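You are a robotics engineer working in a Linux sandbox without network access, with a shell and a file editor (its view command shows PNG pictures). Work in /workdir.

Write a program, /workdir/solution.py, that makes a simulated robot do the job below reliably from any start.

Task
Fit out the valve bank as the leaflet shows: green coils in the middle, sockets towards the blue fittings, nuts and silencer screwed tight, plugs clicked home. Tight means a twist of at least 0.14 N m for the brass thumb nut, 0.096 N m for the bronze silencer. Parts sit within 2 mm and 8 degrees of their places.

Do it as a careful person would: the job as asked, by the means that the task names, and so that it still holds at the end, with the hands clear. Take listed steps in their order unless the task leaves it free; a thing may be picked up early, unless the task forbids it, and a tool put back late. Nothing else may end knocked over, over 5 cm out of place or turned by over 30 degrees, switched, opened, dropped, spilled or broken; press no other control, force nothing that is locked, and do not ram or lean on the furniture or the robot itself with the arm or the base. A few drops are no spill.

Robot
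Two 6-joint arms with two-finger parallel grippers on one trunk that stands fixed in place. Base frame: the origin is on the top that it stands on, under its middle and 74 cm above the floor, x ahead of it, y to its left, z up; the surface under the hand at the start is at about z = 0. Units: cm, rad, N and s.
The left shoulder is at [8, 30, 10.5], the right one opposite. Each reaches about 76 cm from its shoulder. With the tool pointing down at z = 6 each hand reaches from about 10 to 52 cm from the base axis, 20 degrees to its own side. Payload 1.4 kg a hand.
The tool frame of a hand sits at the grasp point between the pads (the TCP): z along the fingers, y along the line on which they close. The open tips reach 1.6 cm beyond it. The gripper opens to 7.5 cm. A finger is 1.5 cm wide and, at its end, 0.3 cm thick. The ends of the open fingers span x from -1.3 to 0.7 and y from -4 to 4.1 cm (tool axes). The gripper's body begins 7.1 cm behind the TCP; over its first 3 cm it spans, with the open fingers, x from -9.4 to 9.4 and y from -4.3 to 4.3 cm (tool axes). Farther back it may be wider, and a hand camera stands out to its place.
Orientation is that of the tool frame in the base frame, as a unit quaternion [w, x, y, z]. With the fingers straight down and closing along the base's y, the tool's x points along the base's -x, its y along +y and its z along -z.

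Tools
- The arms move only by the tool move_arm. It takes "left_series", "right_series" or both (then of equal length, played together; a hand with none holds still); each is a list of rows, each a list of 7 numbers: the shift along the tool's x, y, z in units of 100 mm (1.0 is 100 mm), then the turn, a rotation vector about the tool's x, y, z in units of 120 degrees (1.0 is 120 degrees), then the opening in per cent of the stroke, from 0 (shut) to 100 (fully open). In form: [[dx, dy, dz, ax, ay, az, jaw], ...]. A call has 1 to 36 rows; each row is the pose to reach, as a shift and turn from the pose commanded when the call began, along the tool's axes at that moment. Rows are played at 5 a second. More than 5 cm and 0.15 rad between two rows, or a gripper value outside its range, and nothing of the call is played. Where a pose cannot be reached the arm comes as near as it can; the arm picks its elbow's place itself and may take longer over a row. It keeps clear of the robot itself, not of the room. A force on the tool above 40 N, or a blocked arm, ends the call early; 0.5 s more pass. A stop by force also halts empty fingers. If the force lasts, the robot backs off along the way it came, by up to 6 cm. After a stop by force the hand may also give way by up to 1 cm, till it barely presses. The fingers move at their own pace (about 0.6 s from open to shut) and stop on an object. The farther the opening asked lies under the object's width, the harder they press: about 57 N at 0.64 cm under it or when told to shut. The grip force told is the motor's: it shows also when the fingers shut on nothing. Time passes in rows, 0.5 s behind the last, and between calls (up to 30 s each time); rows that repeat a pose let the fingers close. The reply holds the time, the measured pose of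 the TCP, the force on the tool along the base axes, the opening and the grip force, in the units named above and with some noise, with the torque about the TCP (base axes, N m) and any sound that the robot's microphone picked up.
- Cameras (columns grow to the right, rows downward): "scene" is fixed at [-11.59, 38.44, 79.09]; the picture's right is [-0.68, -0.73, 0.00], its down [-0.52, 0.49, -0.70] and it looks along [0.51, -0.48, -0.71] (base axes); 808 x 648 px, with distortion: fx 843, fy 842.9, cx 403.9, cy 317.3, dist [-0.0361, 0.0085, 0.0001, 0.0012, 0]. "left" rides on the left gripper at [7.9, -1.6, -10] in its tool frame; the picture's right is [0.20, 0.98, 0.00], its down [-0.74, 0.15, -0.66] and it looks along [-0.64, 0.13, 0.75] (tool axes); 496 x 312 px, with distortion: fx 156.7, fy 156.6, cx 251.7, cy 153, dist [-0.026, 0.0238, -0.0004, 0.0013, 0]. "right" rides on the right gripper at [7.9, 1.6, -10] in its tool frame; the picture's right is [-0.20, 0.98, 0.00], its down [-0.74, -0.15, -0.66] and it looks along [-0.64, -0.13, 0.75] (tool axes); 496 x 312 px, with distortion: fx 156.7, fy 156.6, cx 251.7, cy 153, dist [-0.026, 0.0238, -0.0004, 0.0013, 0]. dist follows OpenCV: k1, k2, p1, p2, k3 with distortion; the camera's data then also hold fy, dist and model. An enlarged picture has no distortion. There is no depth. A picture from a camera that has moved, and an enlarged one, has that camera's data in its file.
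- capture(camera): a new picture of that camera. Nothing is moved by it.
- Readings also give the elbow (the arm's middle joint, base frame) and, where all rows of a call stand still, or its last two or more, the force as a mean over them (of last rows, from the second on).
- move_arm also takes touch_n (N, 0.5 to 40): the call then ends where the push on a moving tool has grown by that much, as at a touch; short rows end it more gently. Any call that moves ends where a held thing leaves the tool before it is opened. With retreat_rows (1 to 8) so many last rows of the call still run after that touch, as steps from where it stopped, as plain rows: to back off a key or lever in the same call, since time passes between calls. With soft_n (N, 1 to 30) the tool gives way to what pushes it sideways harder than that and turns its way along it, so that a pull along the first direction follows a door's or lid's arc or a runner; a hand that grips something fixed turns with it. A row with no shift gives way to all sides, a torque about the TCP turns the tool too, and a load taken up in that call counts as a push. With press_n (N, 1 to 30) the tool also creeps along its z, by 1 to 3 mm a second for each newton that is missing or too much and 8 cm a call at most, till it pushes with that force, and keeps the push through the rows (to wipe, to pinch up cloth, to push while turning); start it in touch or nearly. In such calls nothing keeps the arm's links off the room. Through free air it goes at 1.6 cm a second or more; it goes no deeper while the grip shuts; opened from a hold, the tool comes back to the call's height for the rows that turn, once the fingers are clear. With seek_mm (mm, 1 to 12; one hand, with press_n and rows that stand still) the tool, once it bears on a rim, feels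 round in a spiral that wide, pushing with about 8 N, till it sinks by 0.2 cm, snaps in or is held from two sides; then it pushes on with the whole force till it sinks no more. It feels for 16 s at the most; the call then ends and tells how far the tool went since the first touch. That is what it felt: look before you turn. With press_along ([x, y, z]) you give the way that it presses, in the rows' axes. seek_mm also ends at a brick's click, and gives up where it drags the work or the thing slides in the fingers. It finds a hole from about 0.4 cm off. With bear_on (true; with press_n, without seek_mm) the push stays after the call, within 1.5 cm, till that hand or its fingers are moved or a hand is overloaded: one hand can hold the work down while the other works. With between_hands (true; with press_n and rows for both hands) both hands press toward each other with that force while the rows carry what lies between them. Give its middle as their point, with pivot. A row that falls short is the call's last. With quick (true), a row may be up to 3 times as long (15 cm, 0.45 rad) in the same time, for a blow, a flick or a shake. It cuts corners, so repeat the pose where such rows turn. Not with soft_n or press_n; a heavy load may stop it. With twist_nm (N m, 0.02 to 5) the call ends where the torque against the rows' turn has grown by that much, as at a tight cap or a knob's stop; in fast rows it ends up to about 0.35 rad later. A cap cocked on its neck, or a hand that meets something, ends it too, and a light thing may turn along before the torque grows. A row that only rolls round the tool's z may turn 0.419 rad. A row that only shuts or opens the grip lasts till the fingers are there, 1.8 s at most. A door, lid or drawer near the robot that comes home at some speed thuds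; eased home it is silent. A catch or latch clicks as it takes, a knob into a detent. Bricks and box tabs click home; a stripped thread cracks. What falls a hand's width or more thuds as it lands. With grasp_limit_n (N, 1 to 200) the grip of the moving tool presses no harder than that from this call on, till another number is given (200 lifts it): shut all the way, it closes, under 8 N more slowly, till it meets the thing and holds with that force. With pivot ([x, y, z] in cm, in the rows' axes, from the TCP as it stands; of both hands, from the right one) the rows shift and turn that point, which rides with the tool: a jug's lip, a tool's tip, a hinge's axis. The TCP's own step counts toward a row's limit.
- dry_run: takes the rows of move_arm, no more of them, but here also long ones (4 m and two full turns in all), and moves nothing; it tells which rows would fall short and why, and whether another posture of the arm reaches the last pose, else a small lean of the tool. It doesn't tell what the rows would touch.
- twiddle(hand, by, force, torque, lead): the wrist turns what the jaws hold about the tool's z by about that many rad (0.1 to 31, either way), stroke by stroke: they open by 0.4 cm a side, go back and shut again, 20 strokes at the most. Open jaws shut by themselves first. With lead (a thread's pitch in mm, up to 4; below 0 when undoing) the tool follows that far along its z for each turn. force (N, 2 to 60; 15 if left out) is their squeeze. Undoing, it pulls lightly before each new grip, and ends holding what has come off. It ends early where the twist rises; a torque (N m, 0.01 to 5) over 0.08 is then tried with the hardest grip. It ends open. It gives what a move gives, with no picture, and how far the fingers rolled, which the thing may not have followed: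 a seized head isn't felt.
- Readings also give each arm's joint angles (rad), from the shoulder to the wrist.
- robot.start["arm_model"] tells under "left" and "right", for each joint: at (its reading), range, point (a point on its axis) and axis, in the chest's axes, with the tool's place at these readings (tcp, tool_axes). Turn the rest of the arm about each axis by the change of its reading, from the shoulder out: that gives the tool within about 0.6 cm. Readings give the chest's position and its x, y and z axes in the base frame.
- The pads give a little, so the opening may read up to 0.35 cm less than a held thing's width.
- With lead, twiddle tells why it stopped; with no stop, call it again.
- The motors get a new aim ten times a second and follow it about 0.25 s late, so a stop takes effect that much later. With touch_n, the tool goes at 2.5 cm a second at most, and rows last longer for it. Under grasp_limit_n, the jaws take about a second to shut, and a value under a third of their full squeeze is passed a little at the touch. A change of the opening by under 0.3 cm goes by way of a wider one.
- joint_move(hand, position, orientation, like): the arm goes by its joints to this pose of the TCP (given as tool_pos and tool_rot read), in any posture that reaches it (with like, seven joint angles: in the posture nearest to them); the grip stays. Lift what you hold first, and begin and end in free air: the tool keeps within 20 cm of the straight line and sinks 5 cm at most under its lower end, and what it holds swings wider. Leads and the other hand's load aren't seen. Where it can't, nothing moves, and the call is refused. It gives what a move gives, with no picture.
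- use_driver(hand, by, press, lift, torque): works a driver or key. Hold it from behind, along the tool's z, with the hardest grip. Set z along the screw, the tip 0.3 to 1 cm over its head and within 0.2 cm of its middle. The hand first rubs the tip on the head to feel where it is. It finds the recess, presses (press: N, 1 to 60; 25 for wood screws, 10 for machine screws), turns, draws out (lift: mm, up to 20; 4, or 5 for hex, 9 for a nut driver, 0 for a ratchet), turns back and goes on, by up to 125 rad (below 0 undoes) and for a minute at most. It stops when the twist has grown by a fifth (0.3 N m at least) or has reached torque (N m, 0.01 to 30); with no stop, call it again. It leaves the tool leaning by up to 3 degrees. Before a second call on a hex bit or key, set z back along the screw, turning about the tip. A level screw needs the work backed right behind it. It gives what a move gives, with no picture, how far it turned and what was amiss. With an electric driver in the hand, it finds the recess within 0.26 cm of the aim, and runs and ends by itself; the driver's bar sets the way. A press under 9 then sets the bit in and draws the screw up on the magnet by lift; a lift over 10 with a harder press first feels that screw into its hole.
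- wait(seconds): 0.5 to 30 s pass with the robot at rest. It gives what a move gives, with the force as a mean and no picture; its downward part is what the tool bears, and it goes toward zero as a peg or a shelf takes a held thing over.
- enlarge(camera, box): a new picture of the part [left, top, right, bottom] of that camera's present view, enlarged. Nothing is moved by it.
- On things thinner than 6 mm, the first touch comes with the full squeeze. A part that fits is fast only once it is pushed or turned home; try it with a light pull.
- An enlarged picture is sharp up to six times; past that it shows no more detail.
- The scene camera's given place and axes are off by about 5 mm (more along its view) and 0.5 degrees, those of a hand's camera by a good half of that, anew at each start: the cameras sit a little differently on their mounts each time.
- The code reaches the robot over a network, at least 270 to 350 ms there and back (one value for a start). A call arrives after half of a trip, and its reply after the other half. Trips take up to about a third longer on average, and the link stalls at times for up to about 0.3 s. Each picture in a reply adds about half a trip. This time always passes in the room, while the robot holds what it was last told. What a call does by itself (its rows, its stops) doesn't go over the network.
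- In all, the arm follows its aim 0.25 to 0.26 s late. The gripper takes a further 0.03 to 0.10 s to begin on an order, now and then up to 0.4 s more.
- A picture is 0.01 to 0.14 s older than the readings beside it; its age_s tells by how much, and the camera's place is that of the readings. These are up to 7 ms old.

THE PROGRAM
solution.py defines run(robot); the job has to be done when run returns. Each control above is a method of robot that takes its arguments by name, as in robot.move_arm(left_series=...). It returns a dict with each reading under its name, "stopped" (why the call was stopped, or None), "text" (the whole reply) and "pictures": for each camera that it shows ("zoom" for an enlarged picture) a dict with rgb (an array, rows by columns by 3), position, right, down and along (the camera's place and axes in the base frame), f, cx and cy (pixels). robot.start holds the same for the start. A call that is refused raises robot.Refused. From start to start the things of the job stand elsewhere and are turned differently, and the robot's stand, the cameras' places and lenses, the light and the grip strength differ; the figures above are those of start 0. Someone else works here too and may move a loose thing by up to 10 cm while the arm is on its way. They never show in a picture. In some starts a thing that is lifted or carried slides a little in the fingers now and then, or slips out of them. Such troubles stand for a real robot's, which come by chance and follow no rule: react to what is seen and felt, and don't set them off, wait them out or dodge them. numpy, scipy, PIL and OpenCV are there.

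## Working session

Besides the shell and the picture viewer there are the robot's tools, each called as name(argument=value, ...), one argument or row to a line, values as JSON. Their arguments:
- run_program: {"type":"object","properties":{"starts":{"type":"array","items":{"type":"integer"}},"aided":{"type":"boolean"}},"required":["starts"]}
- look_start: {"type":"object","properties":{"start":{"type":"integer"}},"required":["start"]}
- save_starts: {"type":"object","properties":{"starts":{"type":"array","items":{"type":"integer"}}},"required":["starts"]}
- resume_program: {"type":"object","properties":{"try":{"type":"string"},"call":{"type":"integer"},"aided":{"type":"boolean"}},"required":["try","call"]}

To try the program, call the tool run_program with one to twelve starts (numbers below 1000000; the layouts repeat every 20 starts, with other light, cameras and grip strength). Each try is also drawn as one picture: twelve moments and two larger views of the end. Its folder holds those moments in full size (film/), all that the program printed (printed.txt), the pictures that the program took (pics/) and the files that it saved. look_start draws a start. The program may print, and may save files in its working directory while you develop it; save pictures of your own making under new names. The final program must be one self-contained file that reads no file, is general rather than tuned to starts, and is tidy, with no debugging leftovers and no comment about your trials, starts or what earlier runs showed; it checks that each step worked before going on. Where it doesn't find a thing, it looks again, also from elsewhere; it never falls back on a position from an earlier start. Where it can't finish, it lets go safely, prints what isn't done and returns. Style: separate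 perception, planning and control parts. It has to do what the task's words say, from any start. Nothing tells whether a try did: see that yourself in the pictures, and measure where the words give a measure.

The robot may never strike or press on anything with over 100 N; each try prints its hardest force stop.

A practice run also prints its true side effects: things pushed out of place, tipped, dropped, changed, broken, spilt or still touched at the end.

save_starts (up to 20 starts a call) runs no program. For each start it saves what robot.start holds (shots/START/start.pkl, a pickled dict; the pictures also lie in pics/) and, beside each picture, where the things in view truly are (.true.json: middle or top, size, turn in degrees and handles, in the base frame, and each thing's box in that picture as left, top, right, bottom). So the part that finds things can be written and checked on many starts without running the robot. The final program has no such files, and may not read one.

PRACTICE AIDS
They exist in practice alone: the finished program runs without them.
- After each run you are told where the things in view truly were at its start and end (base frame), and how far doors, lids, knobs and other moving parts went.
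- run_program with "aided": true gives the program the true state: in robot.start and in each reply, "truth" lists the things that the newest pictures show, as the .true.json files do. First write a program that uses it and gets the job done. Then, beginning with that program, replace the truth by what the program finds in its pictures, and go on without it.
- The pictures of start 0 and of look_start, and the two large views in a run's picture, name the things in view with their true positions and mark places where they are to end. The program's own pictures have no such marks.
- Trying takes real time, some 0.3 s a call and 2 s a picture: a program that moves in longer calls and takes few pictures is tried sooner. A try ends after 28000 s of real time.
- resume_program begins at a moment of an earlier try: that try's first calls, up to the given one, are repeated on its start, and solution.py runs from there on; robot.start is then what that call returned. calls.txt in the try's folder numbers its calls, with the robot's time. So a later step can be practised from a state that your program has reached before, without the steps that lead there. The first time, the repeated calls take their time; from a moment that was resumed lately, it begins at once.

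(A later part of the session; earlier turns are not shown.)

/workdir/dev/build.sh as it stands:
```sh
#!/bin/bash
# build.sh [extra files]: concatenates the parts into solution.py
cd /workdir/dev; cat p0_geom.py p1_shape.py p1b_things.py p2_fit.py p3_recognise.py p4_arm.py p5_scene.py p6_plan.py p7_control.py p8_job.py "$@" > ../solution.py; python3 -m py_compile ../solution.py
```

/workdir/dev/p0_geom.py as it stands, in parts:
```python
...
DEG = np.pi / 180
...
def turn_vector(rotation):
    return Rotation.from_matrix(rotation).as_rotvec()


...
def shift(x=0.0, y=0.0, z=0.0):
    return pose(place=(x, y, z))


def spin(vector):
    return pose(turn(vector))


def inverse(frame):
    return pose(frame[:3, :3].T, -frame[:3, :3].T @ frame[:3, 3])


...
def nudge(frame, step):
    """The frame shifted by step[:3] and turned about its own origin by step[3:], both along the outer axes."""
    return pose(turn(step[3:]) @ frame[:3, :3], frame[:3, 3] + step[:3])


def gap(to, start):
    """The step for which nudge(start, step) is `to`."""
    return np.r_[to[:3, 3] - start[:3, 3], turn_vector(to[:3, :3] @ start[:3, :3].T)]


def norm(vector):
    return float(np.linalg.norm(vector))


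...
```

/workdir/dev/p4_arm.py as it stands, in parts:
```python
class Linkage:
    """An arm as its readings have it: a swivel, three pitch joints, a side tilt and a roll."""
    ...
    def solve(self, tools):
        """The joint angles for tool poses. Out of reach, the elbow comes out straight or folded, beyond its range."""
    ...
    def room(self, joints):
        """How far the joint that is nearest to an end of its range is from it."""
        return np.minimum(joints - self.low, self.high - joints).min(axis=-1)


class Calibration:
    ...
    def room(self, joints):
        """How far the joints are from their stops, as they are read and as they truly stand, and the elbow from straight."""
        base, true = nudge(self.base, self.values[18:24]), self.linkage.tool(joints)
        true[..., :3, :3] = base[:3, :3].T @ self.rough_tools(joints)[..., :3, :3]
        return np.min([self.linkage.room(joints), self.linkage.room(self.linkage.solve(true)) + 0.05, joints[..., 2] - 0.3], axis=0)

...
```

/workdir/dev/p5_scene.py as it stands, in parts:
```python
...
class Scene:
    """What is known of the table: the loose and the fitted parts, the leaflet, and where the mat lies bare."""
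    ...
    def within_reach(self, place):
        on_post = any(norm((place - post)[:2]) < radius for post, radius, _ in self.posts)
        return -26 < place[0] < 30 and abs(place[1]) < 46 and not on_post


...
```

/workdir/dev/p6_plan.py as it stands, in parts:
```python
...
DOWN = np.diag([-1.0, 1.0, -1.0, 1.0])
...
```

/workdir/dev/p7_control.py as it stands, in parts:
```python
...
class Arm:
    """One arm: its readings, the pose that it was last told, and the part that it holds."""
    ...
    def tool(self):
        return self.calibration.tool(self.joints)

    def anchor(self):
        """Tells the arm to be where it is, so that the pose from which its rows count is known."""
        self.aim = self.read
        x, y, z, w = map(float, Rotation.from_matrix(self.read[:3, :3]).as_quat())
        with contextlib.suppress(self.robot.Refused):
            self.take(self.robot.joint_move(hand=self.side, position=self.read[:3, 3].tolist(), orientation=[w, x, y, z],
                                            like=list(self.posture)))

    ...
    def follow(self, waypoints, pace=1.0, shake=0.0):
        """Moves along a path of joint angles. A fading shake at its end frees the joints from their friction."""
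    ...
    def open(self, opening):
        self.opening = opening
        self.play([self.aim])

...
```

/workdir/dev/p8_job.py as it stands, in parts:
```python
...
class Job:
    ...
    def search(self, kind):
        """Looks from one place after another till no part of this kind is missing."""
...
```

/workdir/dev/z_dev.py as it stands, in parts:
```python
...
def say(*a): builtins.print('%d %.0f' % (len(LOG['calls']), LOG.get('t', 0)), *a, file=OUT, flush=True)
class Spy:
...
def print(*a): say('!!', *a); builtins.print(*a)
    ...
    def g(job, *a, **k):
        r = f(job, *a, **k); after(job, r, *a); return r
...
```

```bash
cd /workdir/dev; cat z_dev.py mock.py x5.py lg.sh
```

```text
# ---- development only
import pickle, time, traceback, builtins
np.set_printoptions(precision=2, suppress=True, linewidth=200)
LOG = {'calls': [], 'close': [], 'truth': {}, 'marks': []}
OUT = open('log.txt', 'w')
def say(*a): builtins.print('%d %.0f' % (len(LOG['calls']), LOG.get('t', 0)), *a, file=OUT, flush=True)
class Spy:
    def __init__(s, r): s.r = r; s.start = r.start; s.Refused = r.Refused; s.npic = 0
    def __getattr__(s, n):
        def f(**k):
            r = getattr(s.r, n)(**k); LOG['t'] = r.get('t', LOG.get('t', 0))
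            LOG['calls'].append((n, k, {a: b for a, b in r.items() if a != 'pictures'}))
            if 'truth' in r: LOG['truth'] = r['truth']
            if r.get('stopped') or 'press_n' in k or (n != 'enlarge' and words(r)): say('  >', n, {a: b for a, b in k.items() if 'series' not in a}, '|', (r.get('stopped') or '').replace('; the commanded pose is now the measured one', ''), '|', words(r))
            return r
        return f
def words(r):
    return ' / '.join(l for l in r['text'].split('\n') if l.strip() and 'joints allow' not in l and not l.startswith('stopped') and not any(l.startswith(p) for p in ('left_', 'right_', 'chest', 't:')))[:400]
def tag(sh):
    for k in KINDS:
        if sh is k.shape: return k.name
    return 'board' if sh is BOARD_SHAPE else round(2 * abs(sh.solids[0][0][0, 1]), 2)
def spy_closeup(cls):
    init, rec = Closeup.__init__, cls.recognise
    def recognise(s, kinds, expected=None):
        t = time.process_time(); r = rec(s, kinds, expected); P = s.picture
        LOG['close'].append(dict(call=len(LOG['calls']), cls=cls.__name__, jpg=cv2.imencode('.jpg', P.rgb, [1, 96])[1], focal=P.focal, centre=P.centre, args=s.args, hiders=[(tag(a), b, c) for a, b, c in s.hiders],
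            kinds=[k.name for k in kinds], expected=expected and expected.frame, result=(r.kind.name, r.frame, r.likely, r.support), truth=LOG['truth']))
        e = gap(r.frame, expected.frame) if expected else None
        say(cls.__name__, len(LOG['close']) - 1, r.kind.name, int(r.likely) + int(r.sure), r.middle, 'tilt %.0f' % (angle_between(r.frame[:3, 2], Z) / DEG), np.array([r.match, r.support]), ('moved', r.middle - expected.middle, e[3:] / DEG) if expected else '')
        return r
    cls.recognise = recognise
_init = Closeup.__init__
def init(s, picture, camera, white, place, half, hiders): s.args = (camera, white, place, half); _init(s, picture, camera, white, place, half, hiders)
Closeup.__init__ = init; spy_closeup(Closeup); spy_closeup(HeldCloseup); spy_closeup(SeatCloseup)
_locate = Eye.locate
def locate(s, pictures):
    ok = _locate(s, pictures); a, n, e = s.note; say('locate', s.arm.side, ok, '%.2f' % a, n, e[:3], e[3:] / DEG, 'at', s.arm.tool[:3, 3]); return ok
Eye.locate = locate
_play = Arm.play
def play(s, aims, **o):
    q0 = s.joints; a0 = s.aim; r = _play(s, aims, **o); LOG['marks'].append((len(LOG['calls']), s.side, q0, s.linkage.solve(np.array([a0, *aims])), s.joints, s.tool, r[s.side + '_wrist_force'], s.width)); return r
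Arm.play = play
def dev(main):
    def run(robot):
        t = time.process_time()
        try: main(Spy(robot))
        except BaseException as e:
            say(traceback.format_exc()); builtins.print(traceback.format_exc()[-200:])
        say('cpu', time.process_time() - t); pickle.dump(LOG, open('log.pkl', 'wb'))
    return run
KN = {k.name: k for k in KINDS}
def pk(p): return p and (p.kind.name, p.frame)
def upk(p): return p and Part(KN[p[0]], p[1])
def save(job, name):
    sc = job.scene
    st = dict(call=len(LOG['calls']), loose=[pk(p) for p in sc.loose], fitted=[pk(p) for p in sc.fitted], leaflet=sc.leaflet, bare=np.packbits(sc.bare), posts=sc.posts, start=LOG['start'], site=LOG.get('site', 0), done=[s.name for s in job.done],
              arms=[dict(cal={k: v for k, v in vars(a.calibration).items() if k != 'linkage'}, arm=dict(read=a.read, posture=a.posture, aim=a.aim, opening=a.opening, width=a.width, parked=a.parked), held=pk(a.held), failures=a.failures,
                         eye={k: getattr(a.eye, k) for k in ('told_mount', 'mount', 'white', 'size', 'located')}) for a in job.arms])
    LOG.setdefault('states', {})[name] = st; say('STATE', name); pickle.dump(LOG['states'], open('states.pkl', 'wb'))
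def keep_start(robot): LOG['start'] = {k: v for k, v in robot.start.items() if k not in ('pictures', 'truth', 'text')}
def restore(robot, st):
    job = Job.__new__(Job); job.robot = robot; sc = job.scene = Scene(); LOG['start'] = st['start']
    sc.loose, sc.fitted = [upk(p) for p in st['loose']], [upk(p) for p in st['fitted']]
    sc.leaflet, sc.leaflet_found, sc.posts = st['leaflet'], True, st['posts']; sc.bare = np.unpackbits(st['bare']).reshape(MAP_SIZE) > 0
    job.arms = []; job.started = None; job.route = None; job.tries = 0; job.done = [s for s in STEPS if s.name in st.get('done', [])]
    for side, s in zip(('left', 'right'), st['arms']):
        a = Arm.__new__(Arm); a.robot, a.side, a.failures, a.snapped = robot, side, [], False; a.linkage = Linkage(st['start'], side); a.calibration = Calibration(a.linkage, np.eye(4))
        vars(a.calibration).update(s['cal']); vars(a).update(s['arm']); a.held = upk(s['held'])
        a.eye = Eye.__new__(Eye); vars(a.eye).update(s['eye'], robot=robot, arm=a, scene=sc); job.arms.append(a)
    return job
def true_of(job, kind, place):
    """the true middle, in the site frame, of the part of this kind nearest to the place"""
    T = LOG['truth'] or []
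    for t in T:
        if t['name'] == 'valve board': LOG['site'] = np.array([t['centre'][0] - 5.5, t['centre'][1], 0])
        if t['name'] == 'valve manifold': LOG['site'] = np.array([t['centre'][0] + .2, t['centre'][1], 0]) if 'site' not in LOG else LOG['site']
    c = [(np.array(t['centre']) - LOG.get('site', 0), t['tilt'], t['yaw']) for t in T if t['name'].split()[-1] == kind.name.split()[-1]]
    return min(c, key=lambda t: norm(t[0] - place), default=None)
def resume(robot, run, name):
    st = pickle.load(open(f'/workdir/runs/{run}/states.pkl', 'rb'))[name]; job = restore(robot, st); LOG['truth'] = robot.start.get('truth')
    LOG['site'] = st.get('site', 0); return job

import builtins
def print(*a): say('!!', *a); builtins.print(*a)
def spy_job(name, after):
    f = getattr(Job, name)
    def g(job, *a, **k):
        r = f(job, *a, **k); after(job, r, *a); return r
    setattr(Job, name, g)
def held_truth(job, arm):
    est = apply(arm.tool, arm.held.middle); t = true_of(job, arm.held.kind, est)
    return ('est', est) + (('err', est - t[0], 'tilt', t[1], 'yaw', t[2]) if t else ())
def stock(job):
    out = []
    for p in job.scene.loose:
        t = true_of(job, p.kind, p.middle); out.append('%s %s %.0f e%.1f' % (p.kind.name[:3], p.middle.round(0), angle_between(p.frame[:3, 2], Z) / DEG, norm(t[0] - p.middle) if t else -1))
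    return out
spy_job('survey', lambda job, r: (say('survey missing', [job.missing(k) for k in KINDS], 'leaflet', job.scene.leaflet[:2, 3], stock(job)), save(job, 'survey')))
spy_job('pick', lambda job, r, part, arm, grasp: say('# picked', arm.side, part.kind.name, part.middle, 'lean %.0f' % (angle_between((part.frame @ grasp.frame)[:3, 2], -Z) / DEG), 'w', arm.width, *held_truth(job, arm)))
spy_job('line_up', lambda job, r, arm, target, h, tol: say('# lined', target[:3, 3], 'lean %.0f' % (angle_between(r[:3, 2], -Z) / DEG), *held_truth(job, arm)))
spy_job('look_at_held', lambda job, r, arm, target: say('height %.2f' % r, *held_truth(job, arm)))
spy_job('insert', lambda job, r, arm, step, target: say('# inserted', step.name, *held_truth(job, arm)))
spy_job('set_down', lambda job, r, arm, target: (say('# set down', target[:3, 3], 'tilt %.0f' % (angle_between(target[:3, 2], Z) / DEG)), save(job, 'down %d' % len(LOG['calls']))))
spy_job('put_aside', lambda job, r, arm: say('# put aside'))
spy_job('stroke', lambda job, r, arm, step, tool, first, last, *a: say('stroke %.1f %.1f' % (first, last), r, 'w', arm.gripped, 'off', gap(arm.tool, tool)[:3], true_of(job, step.kind, step.seat[:3, 3])))
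spy_job('secure', lambda job, r, step: (say('# DONE', step.name, true_of(job, step.kind, apply(step.seat, step.kind.shape.middle))), save(job, step.name)))
spy_job('recover', lambda job, r, step: (say('# recovered; missing', [job.missing(k) for k in KINDS]), save(job, 'rec %d' % len(LOG['calls'])) if not job.started and not any(a.held for a in job.arms) else 0))
_fast = Arm.holds_fast
def holds_fast(s):
    n = len(LOG['marks']); z = s.tool[2, 3]; r = _fast(s); say('# fast', r, '%.2f' % (LOG['marks'][n][5][2, 3] - z)); return r
Arm.holds_fast = holds_fast
_pick = Route.pick
def rpick(s, frame, preferred=None):
    t = time.process_time(); r = _pick(s, frame, preferred); say('route', s.part.middle, 'cost %.2f' % r[0], r[1] and r[1].side, 'cpu %.1f' % (time.process_time() - t)); return r
Route.pick = rpick
whole = run
def go_on(job, steps=None):
    for step in steps or STEPS:
        if step not in job.done and not job.complete(step): break
    job.withdraw(); print('done', len(job.done))
@dev
def run(robot):
    keep_start(robot); LOG['truth'] = robot.start.get('truth'); true_of(None, NUT, 0); whole(robot)
import os,sys
os.environ['OPENBLAS_NUM_THREADS']='1'
os.makedirs('/tmp/mock',exist_ok=True); os.chdir('/tmp/mock')
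import glob,pickle,json,random
exec(compile(open('/workdir/solution.py').read(),'/workdir/solution.py','exec'))
REF=pickle.load(open('/workdir/runs/009_start14/states.pkl','rb'))['coil 4']
def layout(n):
    T={}
    for f in glob.glob(f'/workdir/shots/{n}/pics/*.true.json'):
        d=json.load(open(f)); d=d if isinstance(d,list) else d['things']
        for t in d: T[t['name'],tuple(t['centre'])]=t
    T=list(T.values()); parts=[]
    site=[np.array([t['centre'][0]+dx,t['centre'][1]+dy,0]) for nm,dx,dy in (('valve board',-5.5,0),('valve manifold',.7,0),('grey work shirt',-3.4,44.6),('blue work shirt',-2.2,-46.3)) for t in T if t['name']==nm][0]
    for t in T:
        k=[k for k in KINDS if all(w in t['name'] for w in k.name.split())]
        if k:
            k=k[0]; R=turn(Z*(t['yaw']+90)*DEG)@turn((X if k.folds==1 else Y)*t['tilt']*DEG); parts.append(Part(k,pose(R,np.array(t['centre'])-site-R@k.shape.middle),1,.8,1))
    for k in KINDS:
        while sum(p.kind is k for p in parts)<k.count: parts.append(Part(k,k.set_down(np.eye(3),Terrain(type('S',(Scene,),{})() if 0 else mk(parts)).spots(k.shape.radius+1)[3]),1,.8,1))
    l=[t for t in T if 'leaflet' in t['name']]
    return site,parts,shift(*(np.array(l[0]['centre'])-site-(6.9,0,0))[:2]) if l else shift(22,0)
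def mk(parts):
    s=Scene(); s.loose=parts; return s
class Refused(Exception): pass
class Mock:
    Refused=Refused
    def __init__(s,n,faults):
        s.start=pickle.load(open(f'/workdir/shots/{n}/start.pkl','rb')); s.site,s.parts,s.leaflet=layout(n); s.t=0; s.faults=faults; s.rng=random.Random(n); s.hits={}
        s.cmd={h:pose(Rotation.from_quat(np.roll(s.start[h+'_tool_rot'],-1)).as_matrix(),s.start[h+'_tool_pos']) for h in('left','right')}; s.at=dict(s.cmd)
        s.w={h:7.5 for h in s.cmd}; s.held={h:None for h in s.cmd}; s.link={h:Linkage(s.start,h) for h in s.cmd}; s.turned={}
    def reply(s,stopped=None,heard=None):
        r={'t':s.t,'stopped':stopped,'text':''}
        if heard: r['heard']=heard
        for h in s.cmd: r.update({h+'_tool_pos':s.at[h][:3,3],h+'_tool_rot':np.roll(Rotation.from_matrix(s.at[h][:3,:3]).as_quat(),1),h+'_gripper_width':s.w[h],h+'_joint angles':[0]*7,h+'_wrist_force':[0]*3})
        return r
    def tool(s,h): return shift(*-s.site)@s.at[h]
    def joint_move(s,hand,**k): s.cmd[hand]=s.at[hand]; s.t+=1; return s.reply()
    def enlarge(s,**k): return {}
    def seat(s,p): return next((st for st in STEPS if st.kind is p.kind and norm((p.frame-st.seat)[:2,3])<.4 and (p.frame-st.seat)[2,3]<st.depth),None)
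    def move_arm(s,left_series=None,right_series=None,quick=False,press_n=0,twist_nm=0,seek_mm=0,grasp_limit_n=0):
        h,rows=('left',left_series) if left_series else ('right',right_series); c0=prev=s.cmd[h]; stopped=heard=None; s.t+=.8+10*bool(seek_mm)
        if not 0<len(rows)<=36 or press_n>30: raise Refused('rows')
        aims=[c0@pose(turn(np.array(r[3:6])*120*DEG),np.array(r[:3])*10) for r in rows]
        for a,b in zip([c0]+aims,aims):
            g=gap(b,a)
            if norm(g[:3])>5*(1+2*quick) or norm(g[3:])>.15*(1+2*quick): raise Refused('row too long %s'%g)
        for r,a in zip(rows,aims):
            s.t+=.2; s.cmd[h]=s.at[h]=a; q=s.link[h].solve(a); jaw=r[6]*.075
            if s.link[h].room(q)<-.01: s.note('out of range %s'%np.argmin(np.minimum(q-s.link[h].low,s.link[h].high-q)),-s.link[h].room(q))
            if s.held[h]:
                p,f=s.held[h]; p.frame=s.tool(h)@f; st=s.seat(p) or s.turned.get(p,[None])[0]
                if st:
                    z=(p.frame-st.seat)[2,3]
                    if st.torque and (p in s.turned or z<st.catch+.05):
                        t=s.turned.setdefault(p,[st,0]); t[1]+=wrap(heading(prev[:3,0])-heading(a[:3,0])); want=max(st.catch-t[1]*.02,0)
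                        if t[1]*.02>st.catch and twist_nm: stopped='twist'; t[1]=st.catch/.02
                    elif st.catch and not st.torque and (press_n or p in s.turned): want=0; heard=None if p in s.turned else 'snap'; s.turned[p]=[st,0]
                    else: want=max(z,st.catch)
                    s.at[h]=shift(z=want-z)@a; p.frame=s.tool(h)@f
                elif s.faults and p.middle[2]>6 and s.rng.random()<.002*s.faults:
                    if s.rng.random()<.5: s.held[h]=p,spin(Y*s.rng.uniform(-.3,.3))@f
                    else:
                        s.held[h]=None; s.w[h]=0; p.frame=p.kind.set_down(s.rng.choice([R for up in p.kind.rests[:2] for R in p.kind.turned_up(up,.4)]),s.rng.choice(Terrain(mk([q for q in s.parts if q is not p])).spots(p.kind.shape.radius+.3))); stopped='left the tool'
                if s.held[h] and jaw>s.w[h]: s.held[h]=None
            if not s.held[h]:
                near=[p for p in s.parts if p.kind.shape.distance(apply(inverse(p.frame)@s.tool(h),[[0,0,1.3]]))[0]<.5]
                if jaw==0 and s.w[h]>0 and near: p=near[0]; s.held[h]=p,inverse(s.tool(h))@p.frame; s.w[h]=float(np.ptp(apply(s.held[h][1],p.kind.shape.solids[-1 if p.kind is SILENCER else 0][0])[:,1]))
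                else: s.w[h]=jaw
            pts=apply(s.tool(h),hand_points(round(s.w[h]-JAW_PLAY+.2,1)) if s.w[h]>1.5 and not s.held[h] else hand_points(round(s.w[h]+.3,1)))
            for nm,sh,fr in [(p.kind.name,p.kind.shape,p.frame) for p in s.parts if not(s.held[h] and p is s.held[h][0]) and norm(p.middle-s.tool(h)[:3,3])<16]+[('board',BOARD_SHAPE,shift()),('leaflet',LEAFLET_SHAPE,s.leaflet)]:
                d=sh.distance(apply(inverse(fr),pts)).min()
                if d<-.02: s.note('hit '+nm,-d)
            prev=a
            if stopped: break
        return s.reply(stopped,heard)
    def note(s,k,v): k=(len(JOB[0].done),k); s.hits[k]=max(s.hits.get(k,0),round(float(v),2))
JOB=[]
_ji=Job.__init__
def ji(j,r): JOB[:]=[j]; _ji(j,r); j.scene.bare=np.unpackbits(REF['bare']).reshape(MAP_SIZE)>0; j.leaflet_poses=M.leaflet[None]; j.leaflet_votes=np.zeros(1)
Job.__init__=ji
read_picture=lambda r:(None,None); find_board=lambda a,b:(shift(*M.site),1)
cp=lambda p,sure=True: Part(p.kind,p.frame.copy(),1,.8,1)
free=lambda: [p for p in M.parts if not any(x and x[0] is p for x in M.held.values())]
def look(e,*z):
    e.located=True; M.t+=.6*(1+len(z))
    if M.faults and z and not e.arm.held and M.rng.random()<.05*M.faults:
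        c=[p for p in free() if not M.seat(p) and norm(p.middle-z[0][0])<1]
        if c: c[0].frame=c[0].kind.set_down(c[0].frame[:3,:3],M.rng.choice(Terrain(mk(M.parts)).spots(c[0].kind.shape.radius+.3)))
    return [None]*len(z)
def closeup(e,kinds,place,picture=None,expected=None):
    c=[p for p in free() if p.kind in kinds and norm(p.middle-place)<1.5]; return cp(c[0]) if c else Part(kinds[0],shift(*place))
Eye.look=look; Eye.find_mount=Eye.map_mat=lambda e:0; Eye.leaflet_evidence=lambda e,f:np.ones(1); Eye.closeup=closeup
Eye.seated_part=lambda e,p: closeup(e,[p.kind],p.middle)
Eye.held_part=lambda e,picture=None: Part(e.arm.held.kind,M.held[e.arm.side][1],1,.8*(M.rng.random()>.02*M.faults),1) if M.held[e.arm.side] else Part(e.arm.held.kind,shift())
Eye.is_gone=lambda e,p: norm(p.middle-e.arm.tool[:3,3])<25 and not closeup(e,[p.kind],p.middle).sure
Eye.strays=lambda e,kinds,*a: [p.middle for p in free() if p.kind in kinds and norm((p.middle-e.arm.tool[:3,3])[:2])<25 and all(norm(p.middle-q.middle)>1 for q in e.scene.loose+e.scene.fitted)]
faults=float(sys.argv[1])
for n in map(int,sys.argv[2:]):
    M=Mock(n,faults); OUT=open(f'log{n}.txt','w'); LOG.update(calls=[],close=[],marks=[]); t=time.process_time(); run(M); OUT.close(); L=open(f'log{n}.txt').read()
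    builtins.print('==',n,'t %.0f cpu %.0f'%(M.t,time.process_time()-t),'done',len(JOB[0].done),'downs',L.count('# set down'),'aside',L.count('# put aside'),'cost>2:',sorted({l.split('cost ')[1][:4] for l in L.split('\n') if 'route' in l and float(l.split('cost ')[1].split()[0])>3})[-3:],M.hits,flush=True)
@dev
def run(robot):
    link = Linkage(robot.start, 'right'); arm = Arm.__new__(Arm); arm.side = 'right'; arm.take(robot.start); say(link.low, link.high, link.foot, link.lengths, link.tip)
    def rows(tools): return [[*map(float, s[:3, 3] / 10), *map(float, turn_vector(s[:3, :3]) / (120 * DEG)), 50.] for s in inverse(arm.read) @ np.asarray(tools)]
    for tools in ([shift(x, -31, 3) @ DOWN for x in (30, 24, 22, 20, 19, 18, 17, 16, 15, 14, 16, 18, 20, 22, 30)], [shift(16, -31, 3) @ DOWN], [shift(30, -31, 3) @ DOWN, shift(16, -31, 3) @ DOWN, shift(30, -21, 3) @ DOWN],
                  [shift(x, 0, 6) @ DOWN for x in (30, 24, 22, 20, 18, 16, 14, 12, 10)], [shift(30, -20, 6) @ DOWN] + [shift(x, 18, 8) @ spin(Z * 1.) @ DOWN for x in (28, 24, 22, 20, 18, 16, 14, 12)]):
        t = time.time(); r = robot.r.dry_run(right_series=rows(tools)); say(time.time() - t, r['text'], list(r))
#!/bin/bash
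# lg.sh RUN [extra grep -v pattern]
sed 's/array//g; s/np.float64//g; s/  */ /g' /workdir/runs/$1/log.txt | grep -v "locate .* True\|STATE${2:+\\|$2}" | cut -c1-200
```

```bash
cd /workdir; ls runs | tail -8; cat runs/024*/log.txt | cut -c1-900; cd dev; python3 t16.py 023 2>&1 | tail -30; cat t16.py
```

```text
022_start5
022_start8
022_start9
023_start12
023_start3
023_start8
023_start9
024_start9
0 0 [-2.58 -1.54 -0.21 -1.3  -1.54 -2.06] [3.02 2.06 2.81 1.78 1.54 2.06] [  6.01 -30.03  10.5 ] [ 2.   26.4  25.23  7.4 ] [ 4.4  -0.01 16.64]
0 0 0.4487802982330322 right hand would fall short: row 3, 4, 5, 6, 7, 8, 9, 10, 11, 12, 13, 14 (row 3: the arm would meet the robot's body; short by 0.4 cm and 0.0 rad; another posture of the arm reaches the last pose) ['stopped', 'text', 'right hand would fall short', 'truth', 'pictures']
0 0 0.30149364471435547 right hand would fall short: row 1 (row 1: the arm would meet the robot's body; short by 5.9 cm and 0.0 rad; no clear posture reaches the last pose from here) ['stopped', 'text', 'right hand would fall short', 'truth', 'pictures']
0 0 0.34184789657592773 right hand would fall short: row 2, 3 (row 2: the arm would meet the robot's body; short by 6.4 cm and 0.0 rad; another posture of the arm reaches the last pose) ['stopped', 'text', 'right hand would fall short', 'truth', 'pictures']
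0 0 0.24759221076965332 every row is in reach ['stopped', 'text', 'every row is in reach', 'truth', 'pictures']
0 0 0.35298943519592285 right hand would fall short: row 2, 3, 4, 5, 6, 7, 8, 9 (row 2: joint 4 at its end (1 is at the shoulder); short by 10.5 cm and 0.262 rad; no clear posture reaches the last pose from here; it does with the tool turned by [0.279, 0.436, 0.0] rad about the base axes) ['stopped', 'text', 'right hand would fall short', 'truth', 'pictures']
0 0 cpu 0.01480437999999995
Traceback (most recent call last):
  File "/workdir/dev/t16.py", line 3, in <module>
    L=LOGOF(r); print(r); n=0
  File "/workdir/dev/lib.py", line 34, in LOGOF
    def LOGOF(r): return pickle.load(open(glob.glob(f'/workdir/runs/{r}/log.pkl')[0],'rb'))
                                          ~~~~~~~~~~~~~~~~~~~~~~~~~~~~~~~~~~~~~~~^^^
IndexError: list index out of range
from lib import *
for r in sys.argv[1:]:
    L=LOGOF(r); print(r); n=0
    for i,side,q0,Q,q1,T,F,w in L['marks']:
        if np.abs(Q[-1]-q1).max()>.08 and 'press_n' not in L['calls'][i-2][1] and 'twist_nm' not in L['calls'][i-2][1]:
            n+=1
            if n<9: print(i,side,'from',q0,'goal',Q[-1],'got',q1,'at',T[:3,3],F,[l[:150] for l in L['calls'][i-2][2]['text'].split('\n') if not l.startswith(('left','right','chest','t:'))])
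```

View /workdir/start0/pics/000_scene.png

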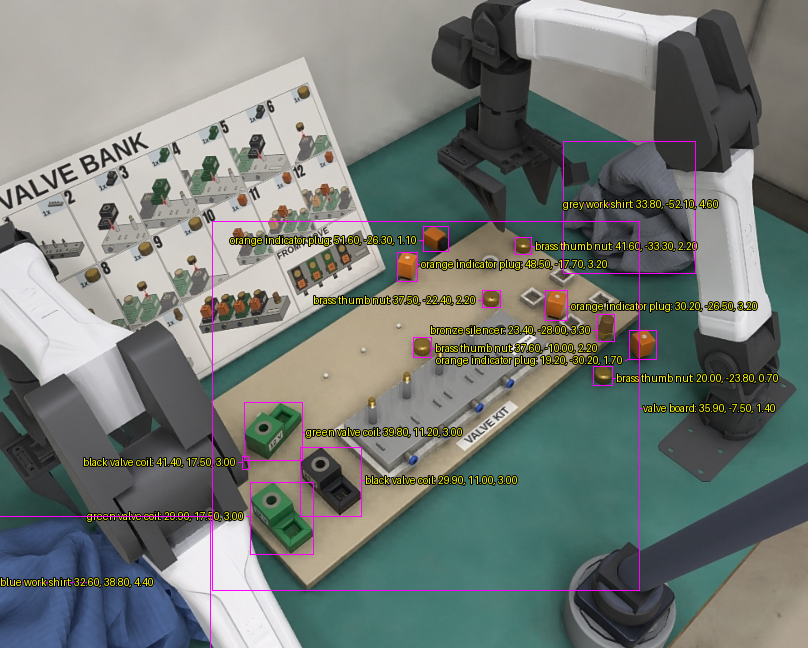

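```bash
cd /workdir/dev; cat > x5.py <<'EOF'
@dev
def run(robot):
    import re
    rng = np.random.default_rng(int(abs(robot.start['right_tool_pos'][0]) * 1000 + abs(robot.start['left_tool_pos'][2]) * 777))
    sc = Scene(); arms = [Arm(robot, s, np.eye(4), sc) for s in ('left', 'right')]
    for a in arms:
        a.anchor()
        rest = shift(*a.linkage.foot[:2]) @ spin(Z * np.sign(a.linkage.foot[1]) * 25 * DEG) @ shift(27, 0, 22) @ DOWN
        a.follow([within_reach(a, shift(z=8) @ a.read), within_reach(a, rest)])
    out = dict(start={k: v for k, v in robot.start.items() if k not in ('pictures', 'truth', 'text')}, park=[a.joints for a in arms], S=[])
    t0 = time.time()
    while time.time() - t0 < 540:
        i = rng.integers(2); a, b = arms[i], arms[1 - i]; L = a.linkage
        u = rng.random(); c = L.foot if u < .6 else b.linkage.foot if u < .85 else np.zeros(3)
        for _ in range(300):
            ang = rng.uniform(-1.7, 1.7); r = rng.uniform(6, 17) if u < .85 else rng.uniform(3, 12); out_dir = np.array([np.cos(ang), np.sin(ang), 0])
            p = c * (1, 1, 0) + r * out_dir + Z * (rng.uniform(1, 8) if rng.random() < .6 else rng.uniform(8, 25))
            lean = 0 if rng.random() < .3 else rng.uniform(0, 52) * DEG; d = rng.uniform(0, 7)
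            T = shift(*p) @ spin(np.array([np.cos(d), np.sin(d), 0]) * lean) @ spin(Z * rng.uniform(-np.pi, np.pi)) @ DOWN
            d = ang + rng.uniform(-.7, .7); V = shift(*(np.array([np.cos(d), np.sin(d), 0]) * (26 - r) + Z * rng.uniform(0, 6))) @ T
            q = L.solve(np.array([nudge(V, gap(T, V) * s) for s in np.linspace(0, 1, 7)]))
            if L.room(q).min() > .03 and q[:, 2].min() > .3: break
        else: continue
        Q = np.vstack([np.linspace(a.joints, q[0], 7)[1:], q[1:]]); jaw = rng.choice([30., 50., 100.])
        rows = [[*map(float, s[:3, 3] / 10), *map(float, turn_vector(s[:3, :3]) / (120 * DEG)), float(jaw)] for s in inverse(a.aim) @ L.tool(Q)]
        try: r = robot.r.dry_run(**{a.side + '_series': rows})
        except robot.Refused as e: say(e); continue
        out['S'].append((i, Q, jaw, r['text']))
    pickle.dump(out, open('probe.pkl', 'wb')); say(len(out['S']))
EOF
./build.sh z_dev.py x5.py
```

```text
(no output)
```

run_program(
  starts=[9,0,3,5],
)

```text
start 9: the program ran to its end; ended at 460 s after 1350 calls; force stops 0; side effects: none; picture: runs/025_start9/film.png
truly, at the start (base frame, cm): black valve coil middle [23.0, 19.5, 3.0], turned -109.0 degrees; green valve coil middle [24.9, 27.5, 3.0], turned -90.0 degrees; green valve coil middle [36.4, 21.0, 3.0], turned -90.0 degrees; black valve coil middle [44.1, 24.9, 3.0], turned 24.0 degrees; brass thumb nut middle [44.5, 31.7, 0.7], turned -81.0 degrees; brass thumb nut middle [37.0, -12.1, 2.2], turned 123.0 degrees; brass thumb nut middle [36.3, 6.5, 2.2], turned 71.0 degrees; brass thumb nut middle [38.6, 0.6, 2.2], turned 93.0 degrees; orange indicator plug middle [32.9, -7.6, 3.2], turned -19.0 degrees; orange indicator plug middle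 [13.2, -22.5, 1.7], turned -142.0 degrees; orange indicator plug middle [18.6, -15.9, 3.2], turned -89.0 degrees; orange indicator plug middle [32.0, 9.8, 3.2], turned -71.0 degrees; bronze silencer middle [39.9, -20.2, 3.3], turned -136.0 degrees; grey work shirt middle [28.8, -42.1, 4.6], its own corners (two of the hem, then the upper outer ends) [[38.3, -46.3, 0.2], [35.4, -44.5, 0.2], [38.5, -38.2, 3.1], [38.3, -39.4, 0.4]], the middle of its top edge [23.0, -39.9, 8.0], 12% lying open; blue work shirt middle [27.6, 48.8, 4.4], its own corners (two of the hem, then the upper outer ends) [[18.3, 48.0, 0.3], [28.6, 50.5, 0.2], [19.5, 36.4, 1.2], [20.8, 54.7, 0.1]], the middle of its top edge [38.4, 45.6, 0.5], 12% lying open; valve board middle [30.9, 2.5, 1.4], turned -90.0 degrees
truly, at the end (base frame, cm): black valve coil middle [23.0, 19.5, 3.0], turned -109.0 degrees; green valve coil middle [24.9, 27.5, 3.0], turned -90.0 degrees; green valve coil middle [36.4, 21.0, 3.0], turned -90.0 degrees; black valve coil middle [44.1, 24.9, 3.0], turned 24.0 degrees; brass thumb nut middle [44.5, 31.7, 0.7], turned -81.0 degrees; brass thumb nut middle [37.0, -12.1, 2.2], turned 123.0 degrees; brass thumb nut middle [36.3, 6.5, 2.2], turned 71.0 degrees; brass thumb nut middle [38.6, 0.6, 2.2], turned 93.0 degrees; orange indicator plug middle [32.9, -7.6, 3.2], turned -19.0 degrees; orange indicator plug middle [13.2, -22.5, 1.7], turned -142.0 degrees; orange indicator plug middle [18.6, -15.9, 3.2], turned -89.0 degrees; orange indicator plug middle [32.0, 9.8, 3.2], turned -71.0 degrees; bronze silencer middle [39.9, -20.2, 3.3], turned -136.0 degrees; grey work shirt middle [28.8, -42.1, 4.6], its own corners (two of the hem, then the upper outer ends) [[38.3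, -46.3, 0.2], [35.4, -44.5, 0.2], [38.5, -38.2, 3.1], [38.3, -39.4, 0.4]], the middle of its top edge [23.0, -39.9, 8.0], 12% lying open; blue work shirt middle [27.6, 48.8, 4.4], its own corners (two of the hem, then the upper outer ends) [[18.3, 48.0, 0.3], [28.6, 50.5, 0.2], [19.5, 36.4, 1.2], [20.8, 54.7, 0.1]], the middle of its top edge [38.4, 45.6, 0.5], 12% lying open; valve manifold middle [24.7, 2.5, 4.8], turned -90.0 degrees

start 0: the program ran to its end; ended at 467 s after 1322 calls; force stops 0; side effects: none; picture: runs/025_start0/film.png
truly, at the start (base frame, cm): black valve coil middle [29.9, 11.0, 3.0], turned -90.0 degrees; green valve coil middle [29.9, 17.5, 3.0], turned -90.0 degrees; green valve coil middle [39.8, 11.2, 3.0], turned 15.0 degrees; black valve coil middle [41.4, 17.5, 3.0], turned -90.0 degrees; brass thumb nut middle [37.6, -10.0, 2.2], turned 94.0 degrees; brass thumb nut middle [20.0, -23.8, 0.7], turned 127.0 degrees; brass thumb nut middle [37.5, -22.4, 2.2], turned 103.0 degrees; brass thumb nut middle [41.6, -33.3, 2.2], turned 53.0 degrees; orange indicator plug middle [30.2, -26.5, 3.2], turned 116.0 degrees; orange indicator plug middle [48.5, -17.7, 3.2], turned 26.0 degrees; orange indicator plug middle [51.6, -26.3, 1.1], turned -30.0 degrees; orange indicator plug middle [19.2, -30.2, 1.7], turned 159.0 degrees; bronze silencer middle [23.4, -28.0, 3.3], turned 152.0 degrees; blue work shirt middle [32.6, 38.8, 4.4], its own corners (two of the hem, then the upper outer ends) [[23.3, 38.0, 0.3], [33.6, 40.5, 0.2], [24.5, 26.4, 1.2], [25.8, 44.7, 0.1]], the middle of its top edge [43.4, 35.6, 0.5], 12% lying open; grey work shirt middle [33.8, -52.1, 4.6], its own corners (two of the hem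, then the upper outer ends) [[43.3, -56.3, 0.2], [40.4, -54.5, 0.2], [43.5, -48.2, 3.1], [43.3, -49.4, 0.4]], the middle of its top edge [28.0, -49.9, 8.0], 12% lying open; valve board middle [35.9, -7.5, 1.4], turned -90.0 degrees
truly, at the end (base frame, cm): black valve coil middle [29.9, 11.0, 3.0], turned -90.0 degrees; green valve coil middle [29.9, 17.5, 3.0], turned -90.0 degrees; green valve coil middle [39.8, 11.2, 3.0], turned 15.0 degrees; black valve coil middle [41.4, 17.5, 3.0], turned -90.0 degrees; brass thumb nut middle [37.6, -10.0, 2.2], turned 94.0 degrees; brass thumb nut middle [20.0, -23.8, 0.7], turned 127.0 degrees; brass thumb nut middle [37.5, -22.4, 2.2], turned 103.0 degrees; brass thumb nut middle [41.6, -33.3, 2.2], turned 53.0 degrees; orange indicator plug middle [30.2, -26.5, 3.2], turned 116.0 degrees; orange indicator plug middle [48.5, -17.7, 3.2], turned 26.0 degrees; orange indicator plug middle [51.6, -26.3, 1.1], turned -30.0 degrees; orange indicator plug middle [19.2, -30.2, 1.7], turned 159.0 degrees; bronze silencer middle [23.4, -28.0, 3.3], turned 152.0 degrees; blue work shirt middle [32.6, 38.8, 4.4], its own corners (two of the hem, then the upper outer ends) [[23.3, 38.0, 0.3], [33.6, 40.5, 0.2], [24.5, 26.4, 1.2], [25.8, 44.7, 0.1]], the middle of its top edge [43.4, 35.6, 0.5], 12% lying open; grey work shirt middle [33.8, -52.1, 4.6], its own corners (two of the hem, then the upper outer ends) [[43.3, -56.3, 0.2], [40.4, -54.5, 0.2], [43.5, -48.2, 3.1], [43.3, -49.4, 0.4]], the middle of its top edge [28.0, -49.9, 8.0], 12% lying open; valve manifold middle [29.7, -7.5, 4.8], turned -90.0 degrees

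start 3: the program ran to its end; ended at 466 s after 1362 calls; force stops 0; side effects: none; picture: runs/025_start3/film.png
truly, at the start (base frame, cm): black valve coil middle [29.9, 21.0, 3.0], turned -90.0 degrees; green valve coil middle [25.4, 29.2, 3.0], turned 144.0 degrees; green valve coil middle [41.4, 21.0, 3.0], turned -90.0 degrees; black valve coil middle [41.4, 27.5, 3.0], turned -90.0 degrees; brass thumb nut middle [43.0, 4.2, 2.2], turned -132.0 degrees; brass thumb nut middle [50.2, -17.2, 0.7], turned 110.0 degrees; brass thumb nut middle [38.7, -22.9, 2.2], turned -115.0 degrees; brass thumb nut middle [40.8, 12.7, 2.2], turned -71.0 degrees; orange indicator plug middle [47.6, -5.8, 3.2], turned -168.0 degrees; orange indicator plug middle [24.1, -27.7, 1.7], turned 6.0 degrees; orange indicator plug middle [47.5, -28.9, 1.1], turned 6.0 degrees; orange indicator plug middle [30.8, -23.3, 3.2], turned -170.0 degrees; bronze silencer middle [20.0, -14.1, 1.8], turned -5.0 degrees; grey work shirt middle [33.8, -42.1, 4.6], its own corners (two of the hem, then the upper outer ends) [[43.3, -46.3, 0.2], [40.4, -44.5, 0.2], [43.5, -38.2, 3.1], [43.3, -39.4, 0.4]], the middle of its top edge [28.0, -39.9, 8.0], 12% lying open; blue work shirt middle [32.6, 48.8, 4.4], its own corners (two of the hem, then the upper outer ends) [[23.3, 48.0, 0.3], [33.6, 50.5, 0.2], [24.5, 36.4, 1.2], [25.8, 54.7, 0.1]], the middle of its top edge [43.4, 45.6, 0.5], 12% lying open; valve leaflet middle [62.2, 15.0, 13.3], turned -89.0 degrees
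truly, at the end (base frame, cm): black valve coil middle [29.9, 21.0, 3.0], turned -90.0 degrees; green valve coil middle [25.4, 29.2, 3.0], turned 144.0 degrees; green valve coil middle [41.4, 21.0, 3.0], turned -90.0 degrees; black valve coil middle [41.4, 27.5, 3.0], turned -90.0 degrees; brass thumb nut middle [43.0, 4.2, 2.2], turned -132.0 degrees; brass thumb nut middle [50.2, -17.2, 0.7], turned 110.0 degrees; brass thumb nut middle [38.7, -22.9, 2.2], turned -115.0 degrees; brass thumb nut middle [40.8, 12.7, 2.2], turned -71.0 degrees; orange indicator plug middle [47.6, -5.8, 3.2], turned -168.0 degrees; orange indicator plug middle [24.1, -27.7, 1.7], turned 6.0 degrees; orange indicator plug middle [47.5, -28.9, 1.1], turned 6.0 degrees; orange indicator plug middle [30.8, -23.3, 3.2], turned -170.0 degrees; grey work shirt middle [33.8, -42.1, 4.6], its own corners (two of the hem, then the upper outer ends) [[43.3, -46.3, 0.2], [40.4, -44.5, 0.2], [43.5, -38.2, 3.1], [43.3, -39.4, 0.4]], the middle of its top edge [28.0, -39.9, 8.0], 12% lying open; blue work shirt middle [32.6, 48.8, 4.4], its own corners (two of the hem, then the upper outer ends) [[23.3, 48.0, 0.3], [33.6, 50.5, 0.2], [24.5, 36.4, 1.2], [25.8, 54.7, 0.1]], the middle of its top edge [43.4, 45.6, 0.5], 12% lying open; valve leaflet middle [62.2, 15.0, 13.3], turned -89.0 degrees; valve manifold middle [29.7, 2.5, 4.8], turned -90.0 degrees

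start 5: the program ran to its end; ended at 525 s after 1224 calls; force stops 0; side effects: none; picture: runs/025_start5/film.png
truly, at the start (base frame, cm): black valve coil middle [28.0, 29.6, 3.0], turned 102.0 degrees; green valve coil middle [27.5, 37.5, 3.0], turned -170.0 degrees; green valve coil middle [45.4, 25.0, 3.0], turned -65.0 degrees; black valve coil middle [47.4, 37.6, 3.0], turned 178.0 degrees; brass thumb nut middle [38.4, 24.2, 2.2], turned 95.0 degrees; brass thumb nut middle [39.9, -4.6, 2.2], turned -75.0 degrees; brass thumb nut middle [18.2, -5.1, 0.7], turned 25.0 degrees; brass thumb nut middle [39.6, 7.1, 2.2], turned 113.0 degrees; orange indicator plug middle [37.1, -17.8, 1.1], turned -131.0 degrees; orange indicator plug middle [21.4, -14.5, 1.7], turned 22.0 degrees; orange indicator plug middle [44.3, -8.7, 3.2], turned 42.0 degrees; orange indicator plug middle [39.6, -11.2, 3.2], turned -164.0 degrees; bronze silencer middle [25.9, -16.2, 1.8], turned -74.0 degrees; grey work shirt middle [33.8, -32.1, 4.6], its own corners (two of the hem, then the upper outer ends) [[43.3, -36.3, 0.2], [40.4, -34.5, 0.2], [43.5, -28.2, 3.0], [43.3, -29.4, 0.4]], the middle of its top edge [27.9, -29.9, 7.9], 12% lying open; valve board middle [35.9, 12.5, 1.4], turned -90.0 degrees; valve manifold middle [29.7, 12.5, 4.8], turned -90.0 degrees
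truly, at the end (base frame, cm): black valve coil middle [28.0, 29.6, 3.0], turned 102.0 degrees; green valve coil middle [27.5, 37.5, 3.0], turned -170.0 degrees; green valve coil middle [45.4, 25.0, 3.0], turned -65.0 degrees; black valve coil middle [47.4, 37.6, 3.0], turned 178.0 degrees; brass thumb nut middle [38.4, 24.2, 2.2], turned 95.0 degrees; brass thumb nut middle [39.9, -4.6, 2.2], turned -75.0 degrees; brass thumb nut middle [18.2, -5.1, 0.7], turned 25.0 degrees; brass thumb nut middle [39.6, 7.1, 2.2], turned 113.0 degrees; orange indicator plug middle [37.1, -17.8, 1.1], turned -131.0 degrees; orange indicator plug middle [21.4, -14.5, 1.7], turned 22.0 degrees; orange indicator plug middle [44.3, -8.7, 3.2], turned 42.0 degrees; orange indicator plug middle [39.6, -11.2, 3.2], turned -164.0 degrees; grey work shirt middle [33.8, -32.1, 4.6], its own corners (two of the hem, then the upper outer ends) [[43.3, -36.3, 0.2], [40.4, -34.5, 0.2], [43.5, -28.2, 3.0], [43.3, -29.4, 0.4]], the middle of its top edge [27.9, -29.9, 7.9], 12% lying open; blue work shirt middle [32.6, 58.8, 4.4], its own corners (two of the hem, then the upper outer ends) [[23.3, 58.0, 0.3], [33.6, 60.5, 0.2], [24.5, 46.4, 1.2], [25.8, 64.7, 0.1]], the middle of its top edge [43.4, 55.6, 0.5], 12% lying open; valve manifold middle [29.7, 12.5, 4.8], turned -90.0 degrees; valve board middle [35.9, 12.5, 1.4], turned -90.0 degrees
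```

```bash
cd /workdir/dev; cat lib.py | head -40; cat > c1.py <<'EOF'
from lib import *
import re, collections
C=collections.Counter(); D=[]
for f in glob.glob('/workdir/runs/025*/probe.pkl'):
    P=pickle.load(open(f,'rb')); L=[Linkage(P['start'],s) for s in('left','right')]
    print(L[0].foot,L[1].foot,P['park'],P['start']['chest position'])
    for i,Q,jaw,t in P['S']:
        m=re.search(r'\(row (\d+): (.*?); short by ([\d.]+) cm and ([\d.]+) rad',t)
        if not m: C[t[:60]]+=1; D.append((i,Q,jaw,None,None,'free')); continue
        k=int(m[1])-1; C[m[2],k>5]+=1
        Q0=np.vstack([P['park'][i],Q]); a,b=L[i].tool(Q0[k]),L[i].tool(Q0[k+1]); g=gap(b,a)
        s=1-float(m[3])/max(norm(g[:3]),1e-6); s2=1-float(m[4])/max(norm(g[3:]),1e-6)
        D.append((i,Q[:k],jaw,L[i].solve(nudge(a,g*max(s,0))),(s,s2,norm(g[:3]),k),m[2]))
for k,v in C.most_common(): print(v,k)
print([d[4] for d in D if d[4]][:12])
pickle.dump((D,P['start'],P['park']),open('probe.pkl','wb'))
EOF
python3 c1.py
```

```text
import os
os.environ['OPENBLAS_NUM_THREADS']='1'
import glob,pickle,time,sys,json
exec(compile(''.join(open(f).read() for f in sorted(glob.glob('/workdir/dev/p[0-9]*.py'),key=lambda f:f.replace('_','!'))),'all','exec'))
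np.set_printoptions(precision=2,suppress=True,linewidth=170)
def draw(pic,items,k=1,hiders=(),gam=1):
    im=cv2.resize(np.uint8(255*(pic.rgb[...,::-1]/255.)**gam),None,fx=k,fy=k,interpolation=cv2.INTER_CUBIC)
    for sh,fr in items:
        P,T=seen_lines(sh,fr,hiders)
        a=(pic.project(apply(fr,P-.04*T))+.5)*k-.5;b=(pic.project(apply(fr,P+.04*T))+.5)*k-.5
        for u,v in zip(a,b):
            if abs(u).max()<5000: cv2.line(im,tuple((u*16).astype(int)),tuple((v*16).astype(int)),(255,0,255),1,cv2.LINE_AA,4)
    return im
def rpose(r,h):
    w,x,y,z=r[h+'_tool_rot']
    return pose(Rotation.from_quat([x,y,z,w]).as_matrix(),r[h+'_tool_pos'])
def sheet(ims,n,f='/workdir/v/a.png'):
    ims=list(ims)
    while len(ims)%n: ims.append(ims[0]*0)
    cv2.imwrite(f,np.vstack([np.hstack(ims[i:i+n]) for i in range(0,len(ims),n)]))
def RP(d): return read_picture({'pictures':{'zoom':d}})
KN={k.name:k for k in KINDS}
def shape_of(t): return KN[t].shape if t in KN else BOARD_SHAPE if t=='board' else gripper_shape(t)
def load_close(c):
    P=Picture(cv2.imdecode(c['jpg'],1),c['focal'],c['centre']);hid=[(shape_of(a),b,m) for a,b,m in c['hiders']]
    cu=globals()[c['cls']](P,*c['args'],hid);kinds=[KN[k] for k in c['kinds']]
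    return cu,kinds,None if c['expected'] is None else Part(KN[c['result'][0]] if len(kinds)>1 else kinds[0],c['expected'])
PAL=np.array([[90,120,60],[140,180,200],[230,230,230],[0,0,0],[0,200,0],[0,120,255],[0,220,220],[60,90,150],[128,128,128],[255,0,255]],np.uint8)
def panel(cu,part,size=250,label=''):
    W=cu.picture.window(apply(cu.into,cu.place),cu.pixel_area**.5*32*apply(cu.into,cu.place)[2]/norm(apply(cu.into,cu.place)),size)
    im=draw(W,[(part.kind.shape,cu.into@part.frame)] if part else [],1,cu.hiders,.7);cv2.putText(im,label,(3,16),0,.5,(255,255,255),1);return im
def classes(cu,size=250):
    g=cu.gains;return cv2.resize(PAL[np.where(g.max(0)>-.4,g[:8].argmax(0),9)]//np.where(cu.clear,1,2)[...,None].astype(np.uint8),(size,size),interpolation=0)
def LOGOF(r): return pickle.load(open(glob.glob(f'/workdir/runs/{r}/log.pkl')[0],'rb'))
class NoRobot: pass
def offline(run,name):
    src=open('/workdir/dev/z_dev.py').read();g=globals();g['LOG']={}
    exec(src[src.index('def pk(p)'):src.index('def true_of')],g)
    return restore(NoRobot(),pickle.load(open(f'/workdir/runs/{run}/states.pkl','rb'))[name])
[ 6.01 29.97 10.5 ] [  6.01 -30.03  10.5 ] [array([ 0.43,  0.01,  1.17,  1.71, -0.  , -0.  ]), array([-0.43,  0.01,  1.18,  1.71,  0.  ,  0.  ])] [0.01, -0.03, 10.5]
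[ 6.   30.   10.52] [  6.   -30.    10.52] [array([ 0.43,  0.01,  1.17,  1.71, -0.  , -0.  ]), array([-0.43,  0.02,  1.17,  1.71,  0.  ,  0.01])] [-0.0, 0.0, 10.52]
[ 6.02 30.01 10.48] [  6.02 -29.99  10.48] [array([ 0.43,  0.01,  1.17,  1.72, -0.  ,  0.  ]), array([-0.43,  0.01,  1.18,  1.7 ,  0.  ,  0.01])] [0.02, 0.01, 10.48]
[ 6.01 30.01 10.51] [  6.01 -29.99  10.51] [array([0.44, 0.01, 1.18, 1.71, 0.  , 0.  ]), array([-0.44,  0.01,  1.17,  1.72, -0.  ,  0.  ])] [0.01, 0.01, 10.51]
2310 ("the arm would meet the robot's body", True)
1731 every row is in reach
535 ("the arm would meet the robot's body", False)
342 ('joint 6 at its end (1 is at the shoulder)', False)
154 ('the arm would meet the other arm', True)
105 ('joint 4 at its end (1 is at the shoulder)', False)
30 ('the arm would meet the other arm', False)
19 ('joint 4, 6 at its end (1 is at the shoulder)', False)
15 ("the arm can't take that pose from this posture", False)
1 ('the arm is stretched', False)
[(0.20932188869156243, 1.0, 3.414790369663782, 10), (0.00840786607954458, -0.01633542446165559, 7.76528951430517, 5), (0.6135280234352252, 1.0, 3.6225136229647235, 10), (0.8010251315348034, 0.8218139994338826, 11.559248752071925, 5), (0.743601621312767, 1.0, 3.510162601682685, 9), (0.09306990314810182, 1.0, 2.7565520305014757, 11), (0.5749037033729294, 1.0, 2.1171673504122617, 11), (0.6843582849820168, 1.0, 2.217704335943424, 11), (0.949388696252011, 0.9604046907432708, 11.855059158080692, 5), (0.19490013559927166, 1.0, 2.7325802639869505, 11), (0.884876746889491, 1.0, 2.605902733759828, 11), (0.016313231172257248, 1.0, 2.744776168147086, 11)]
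```

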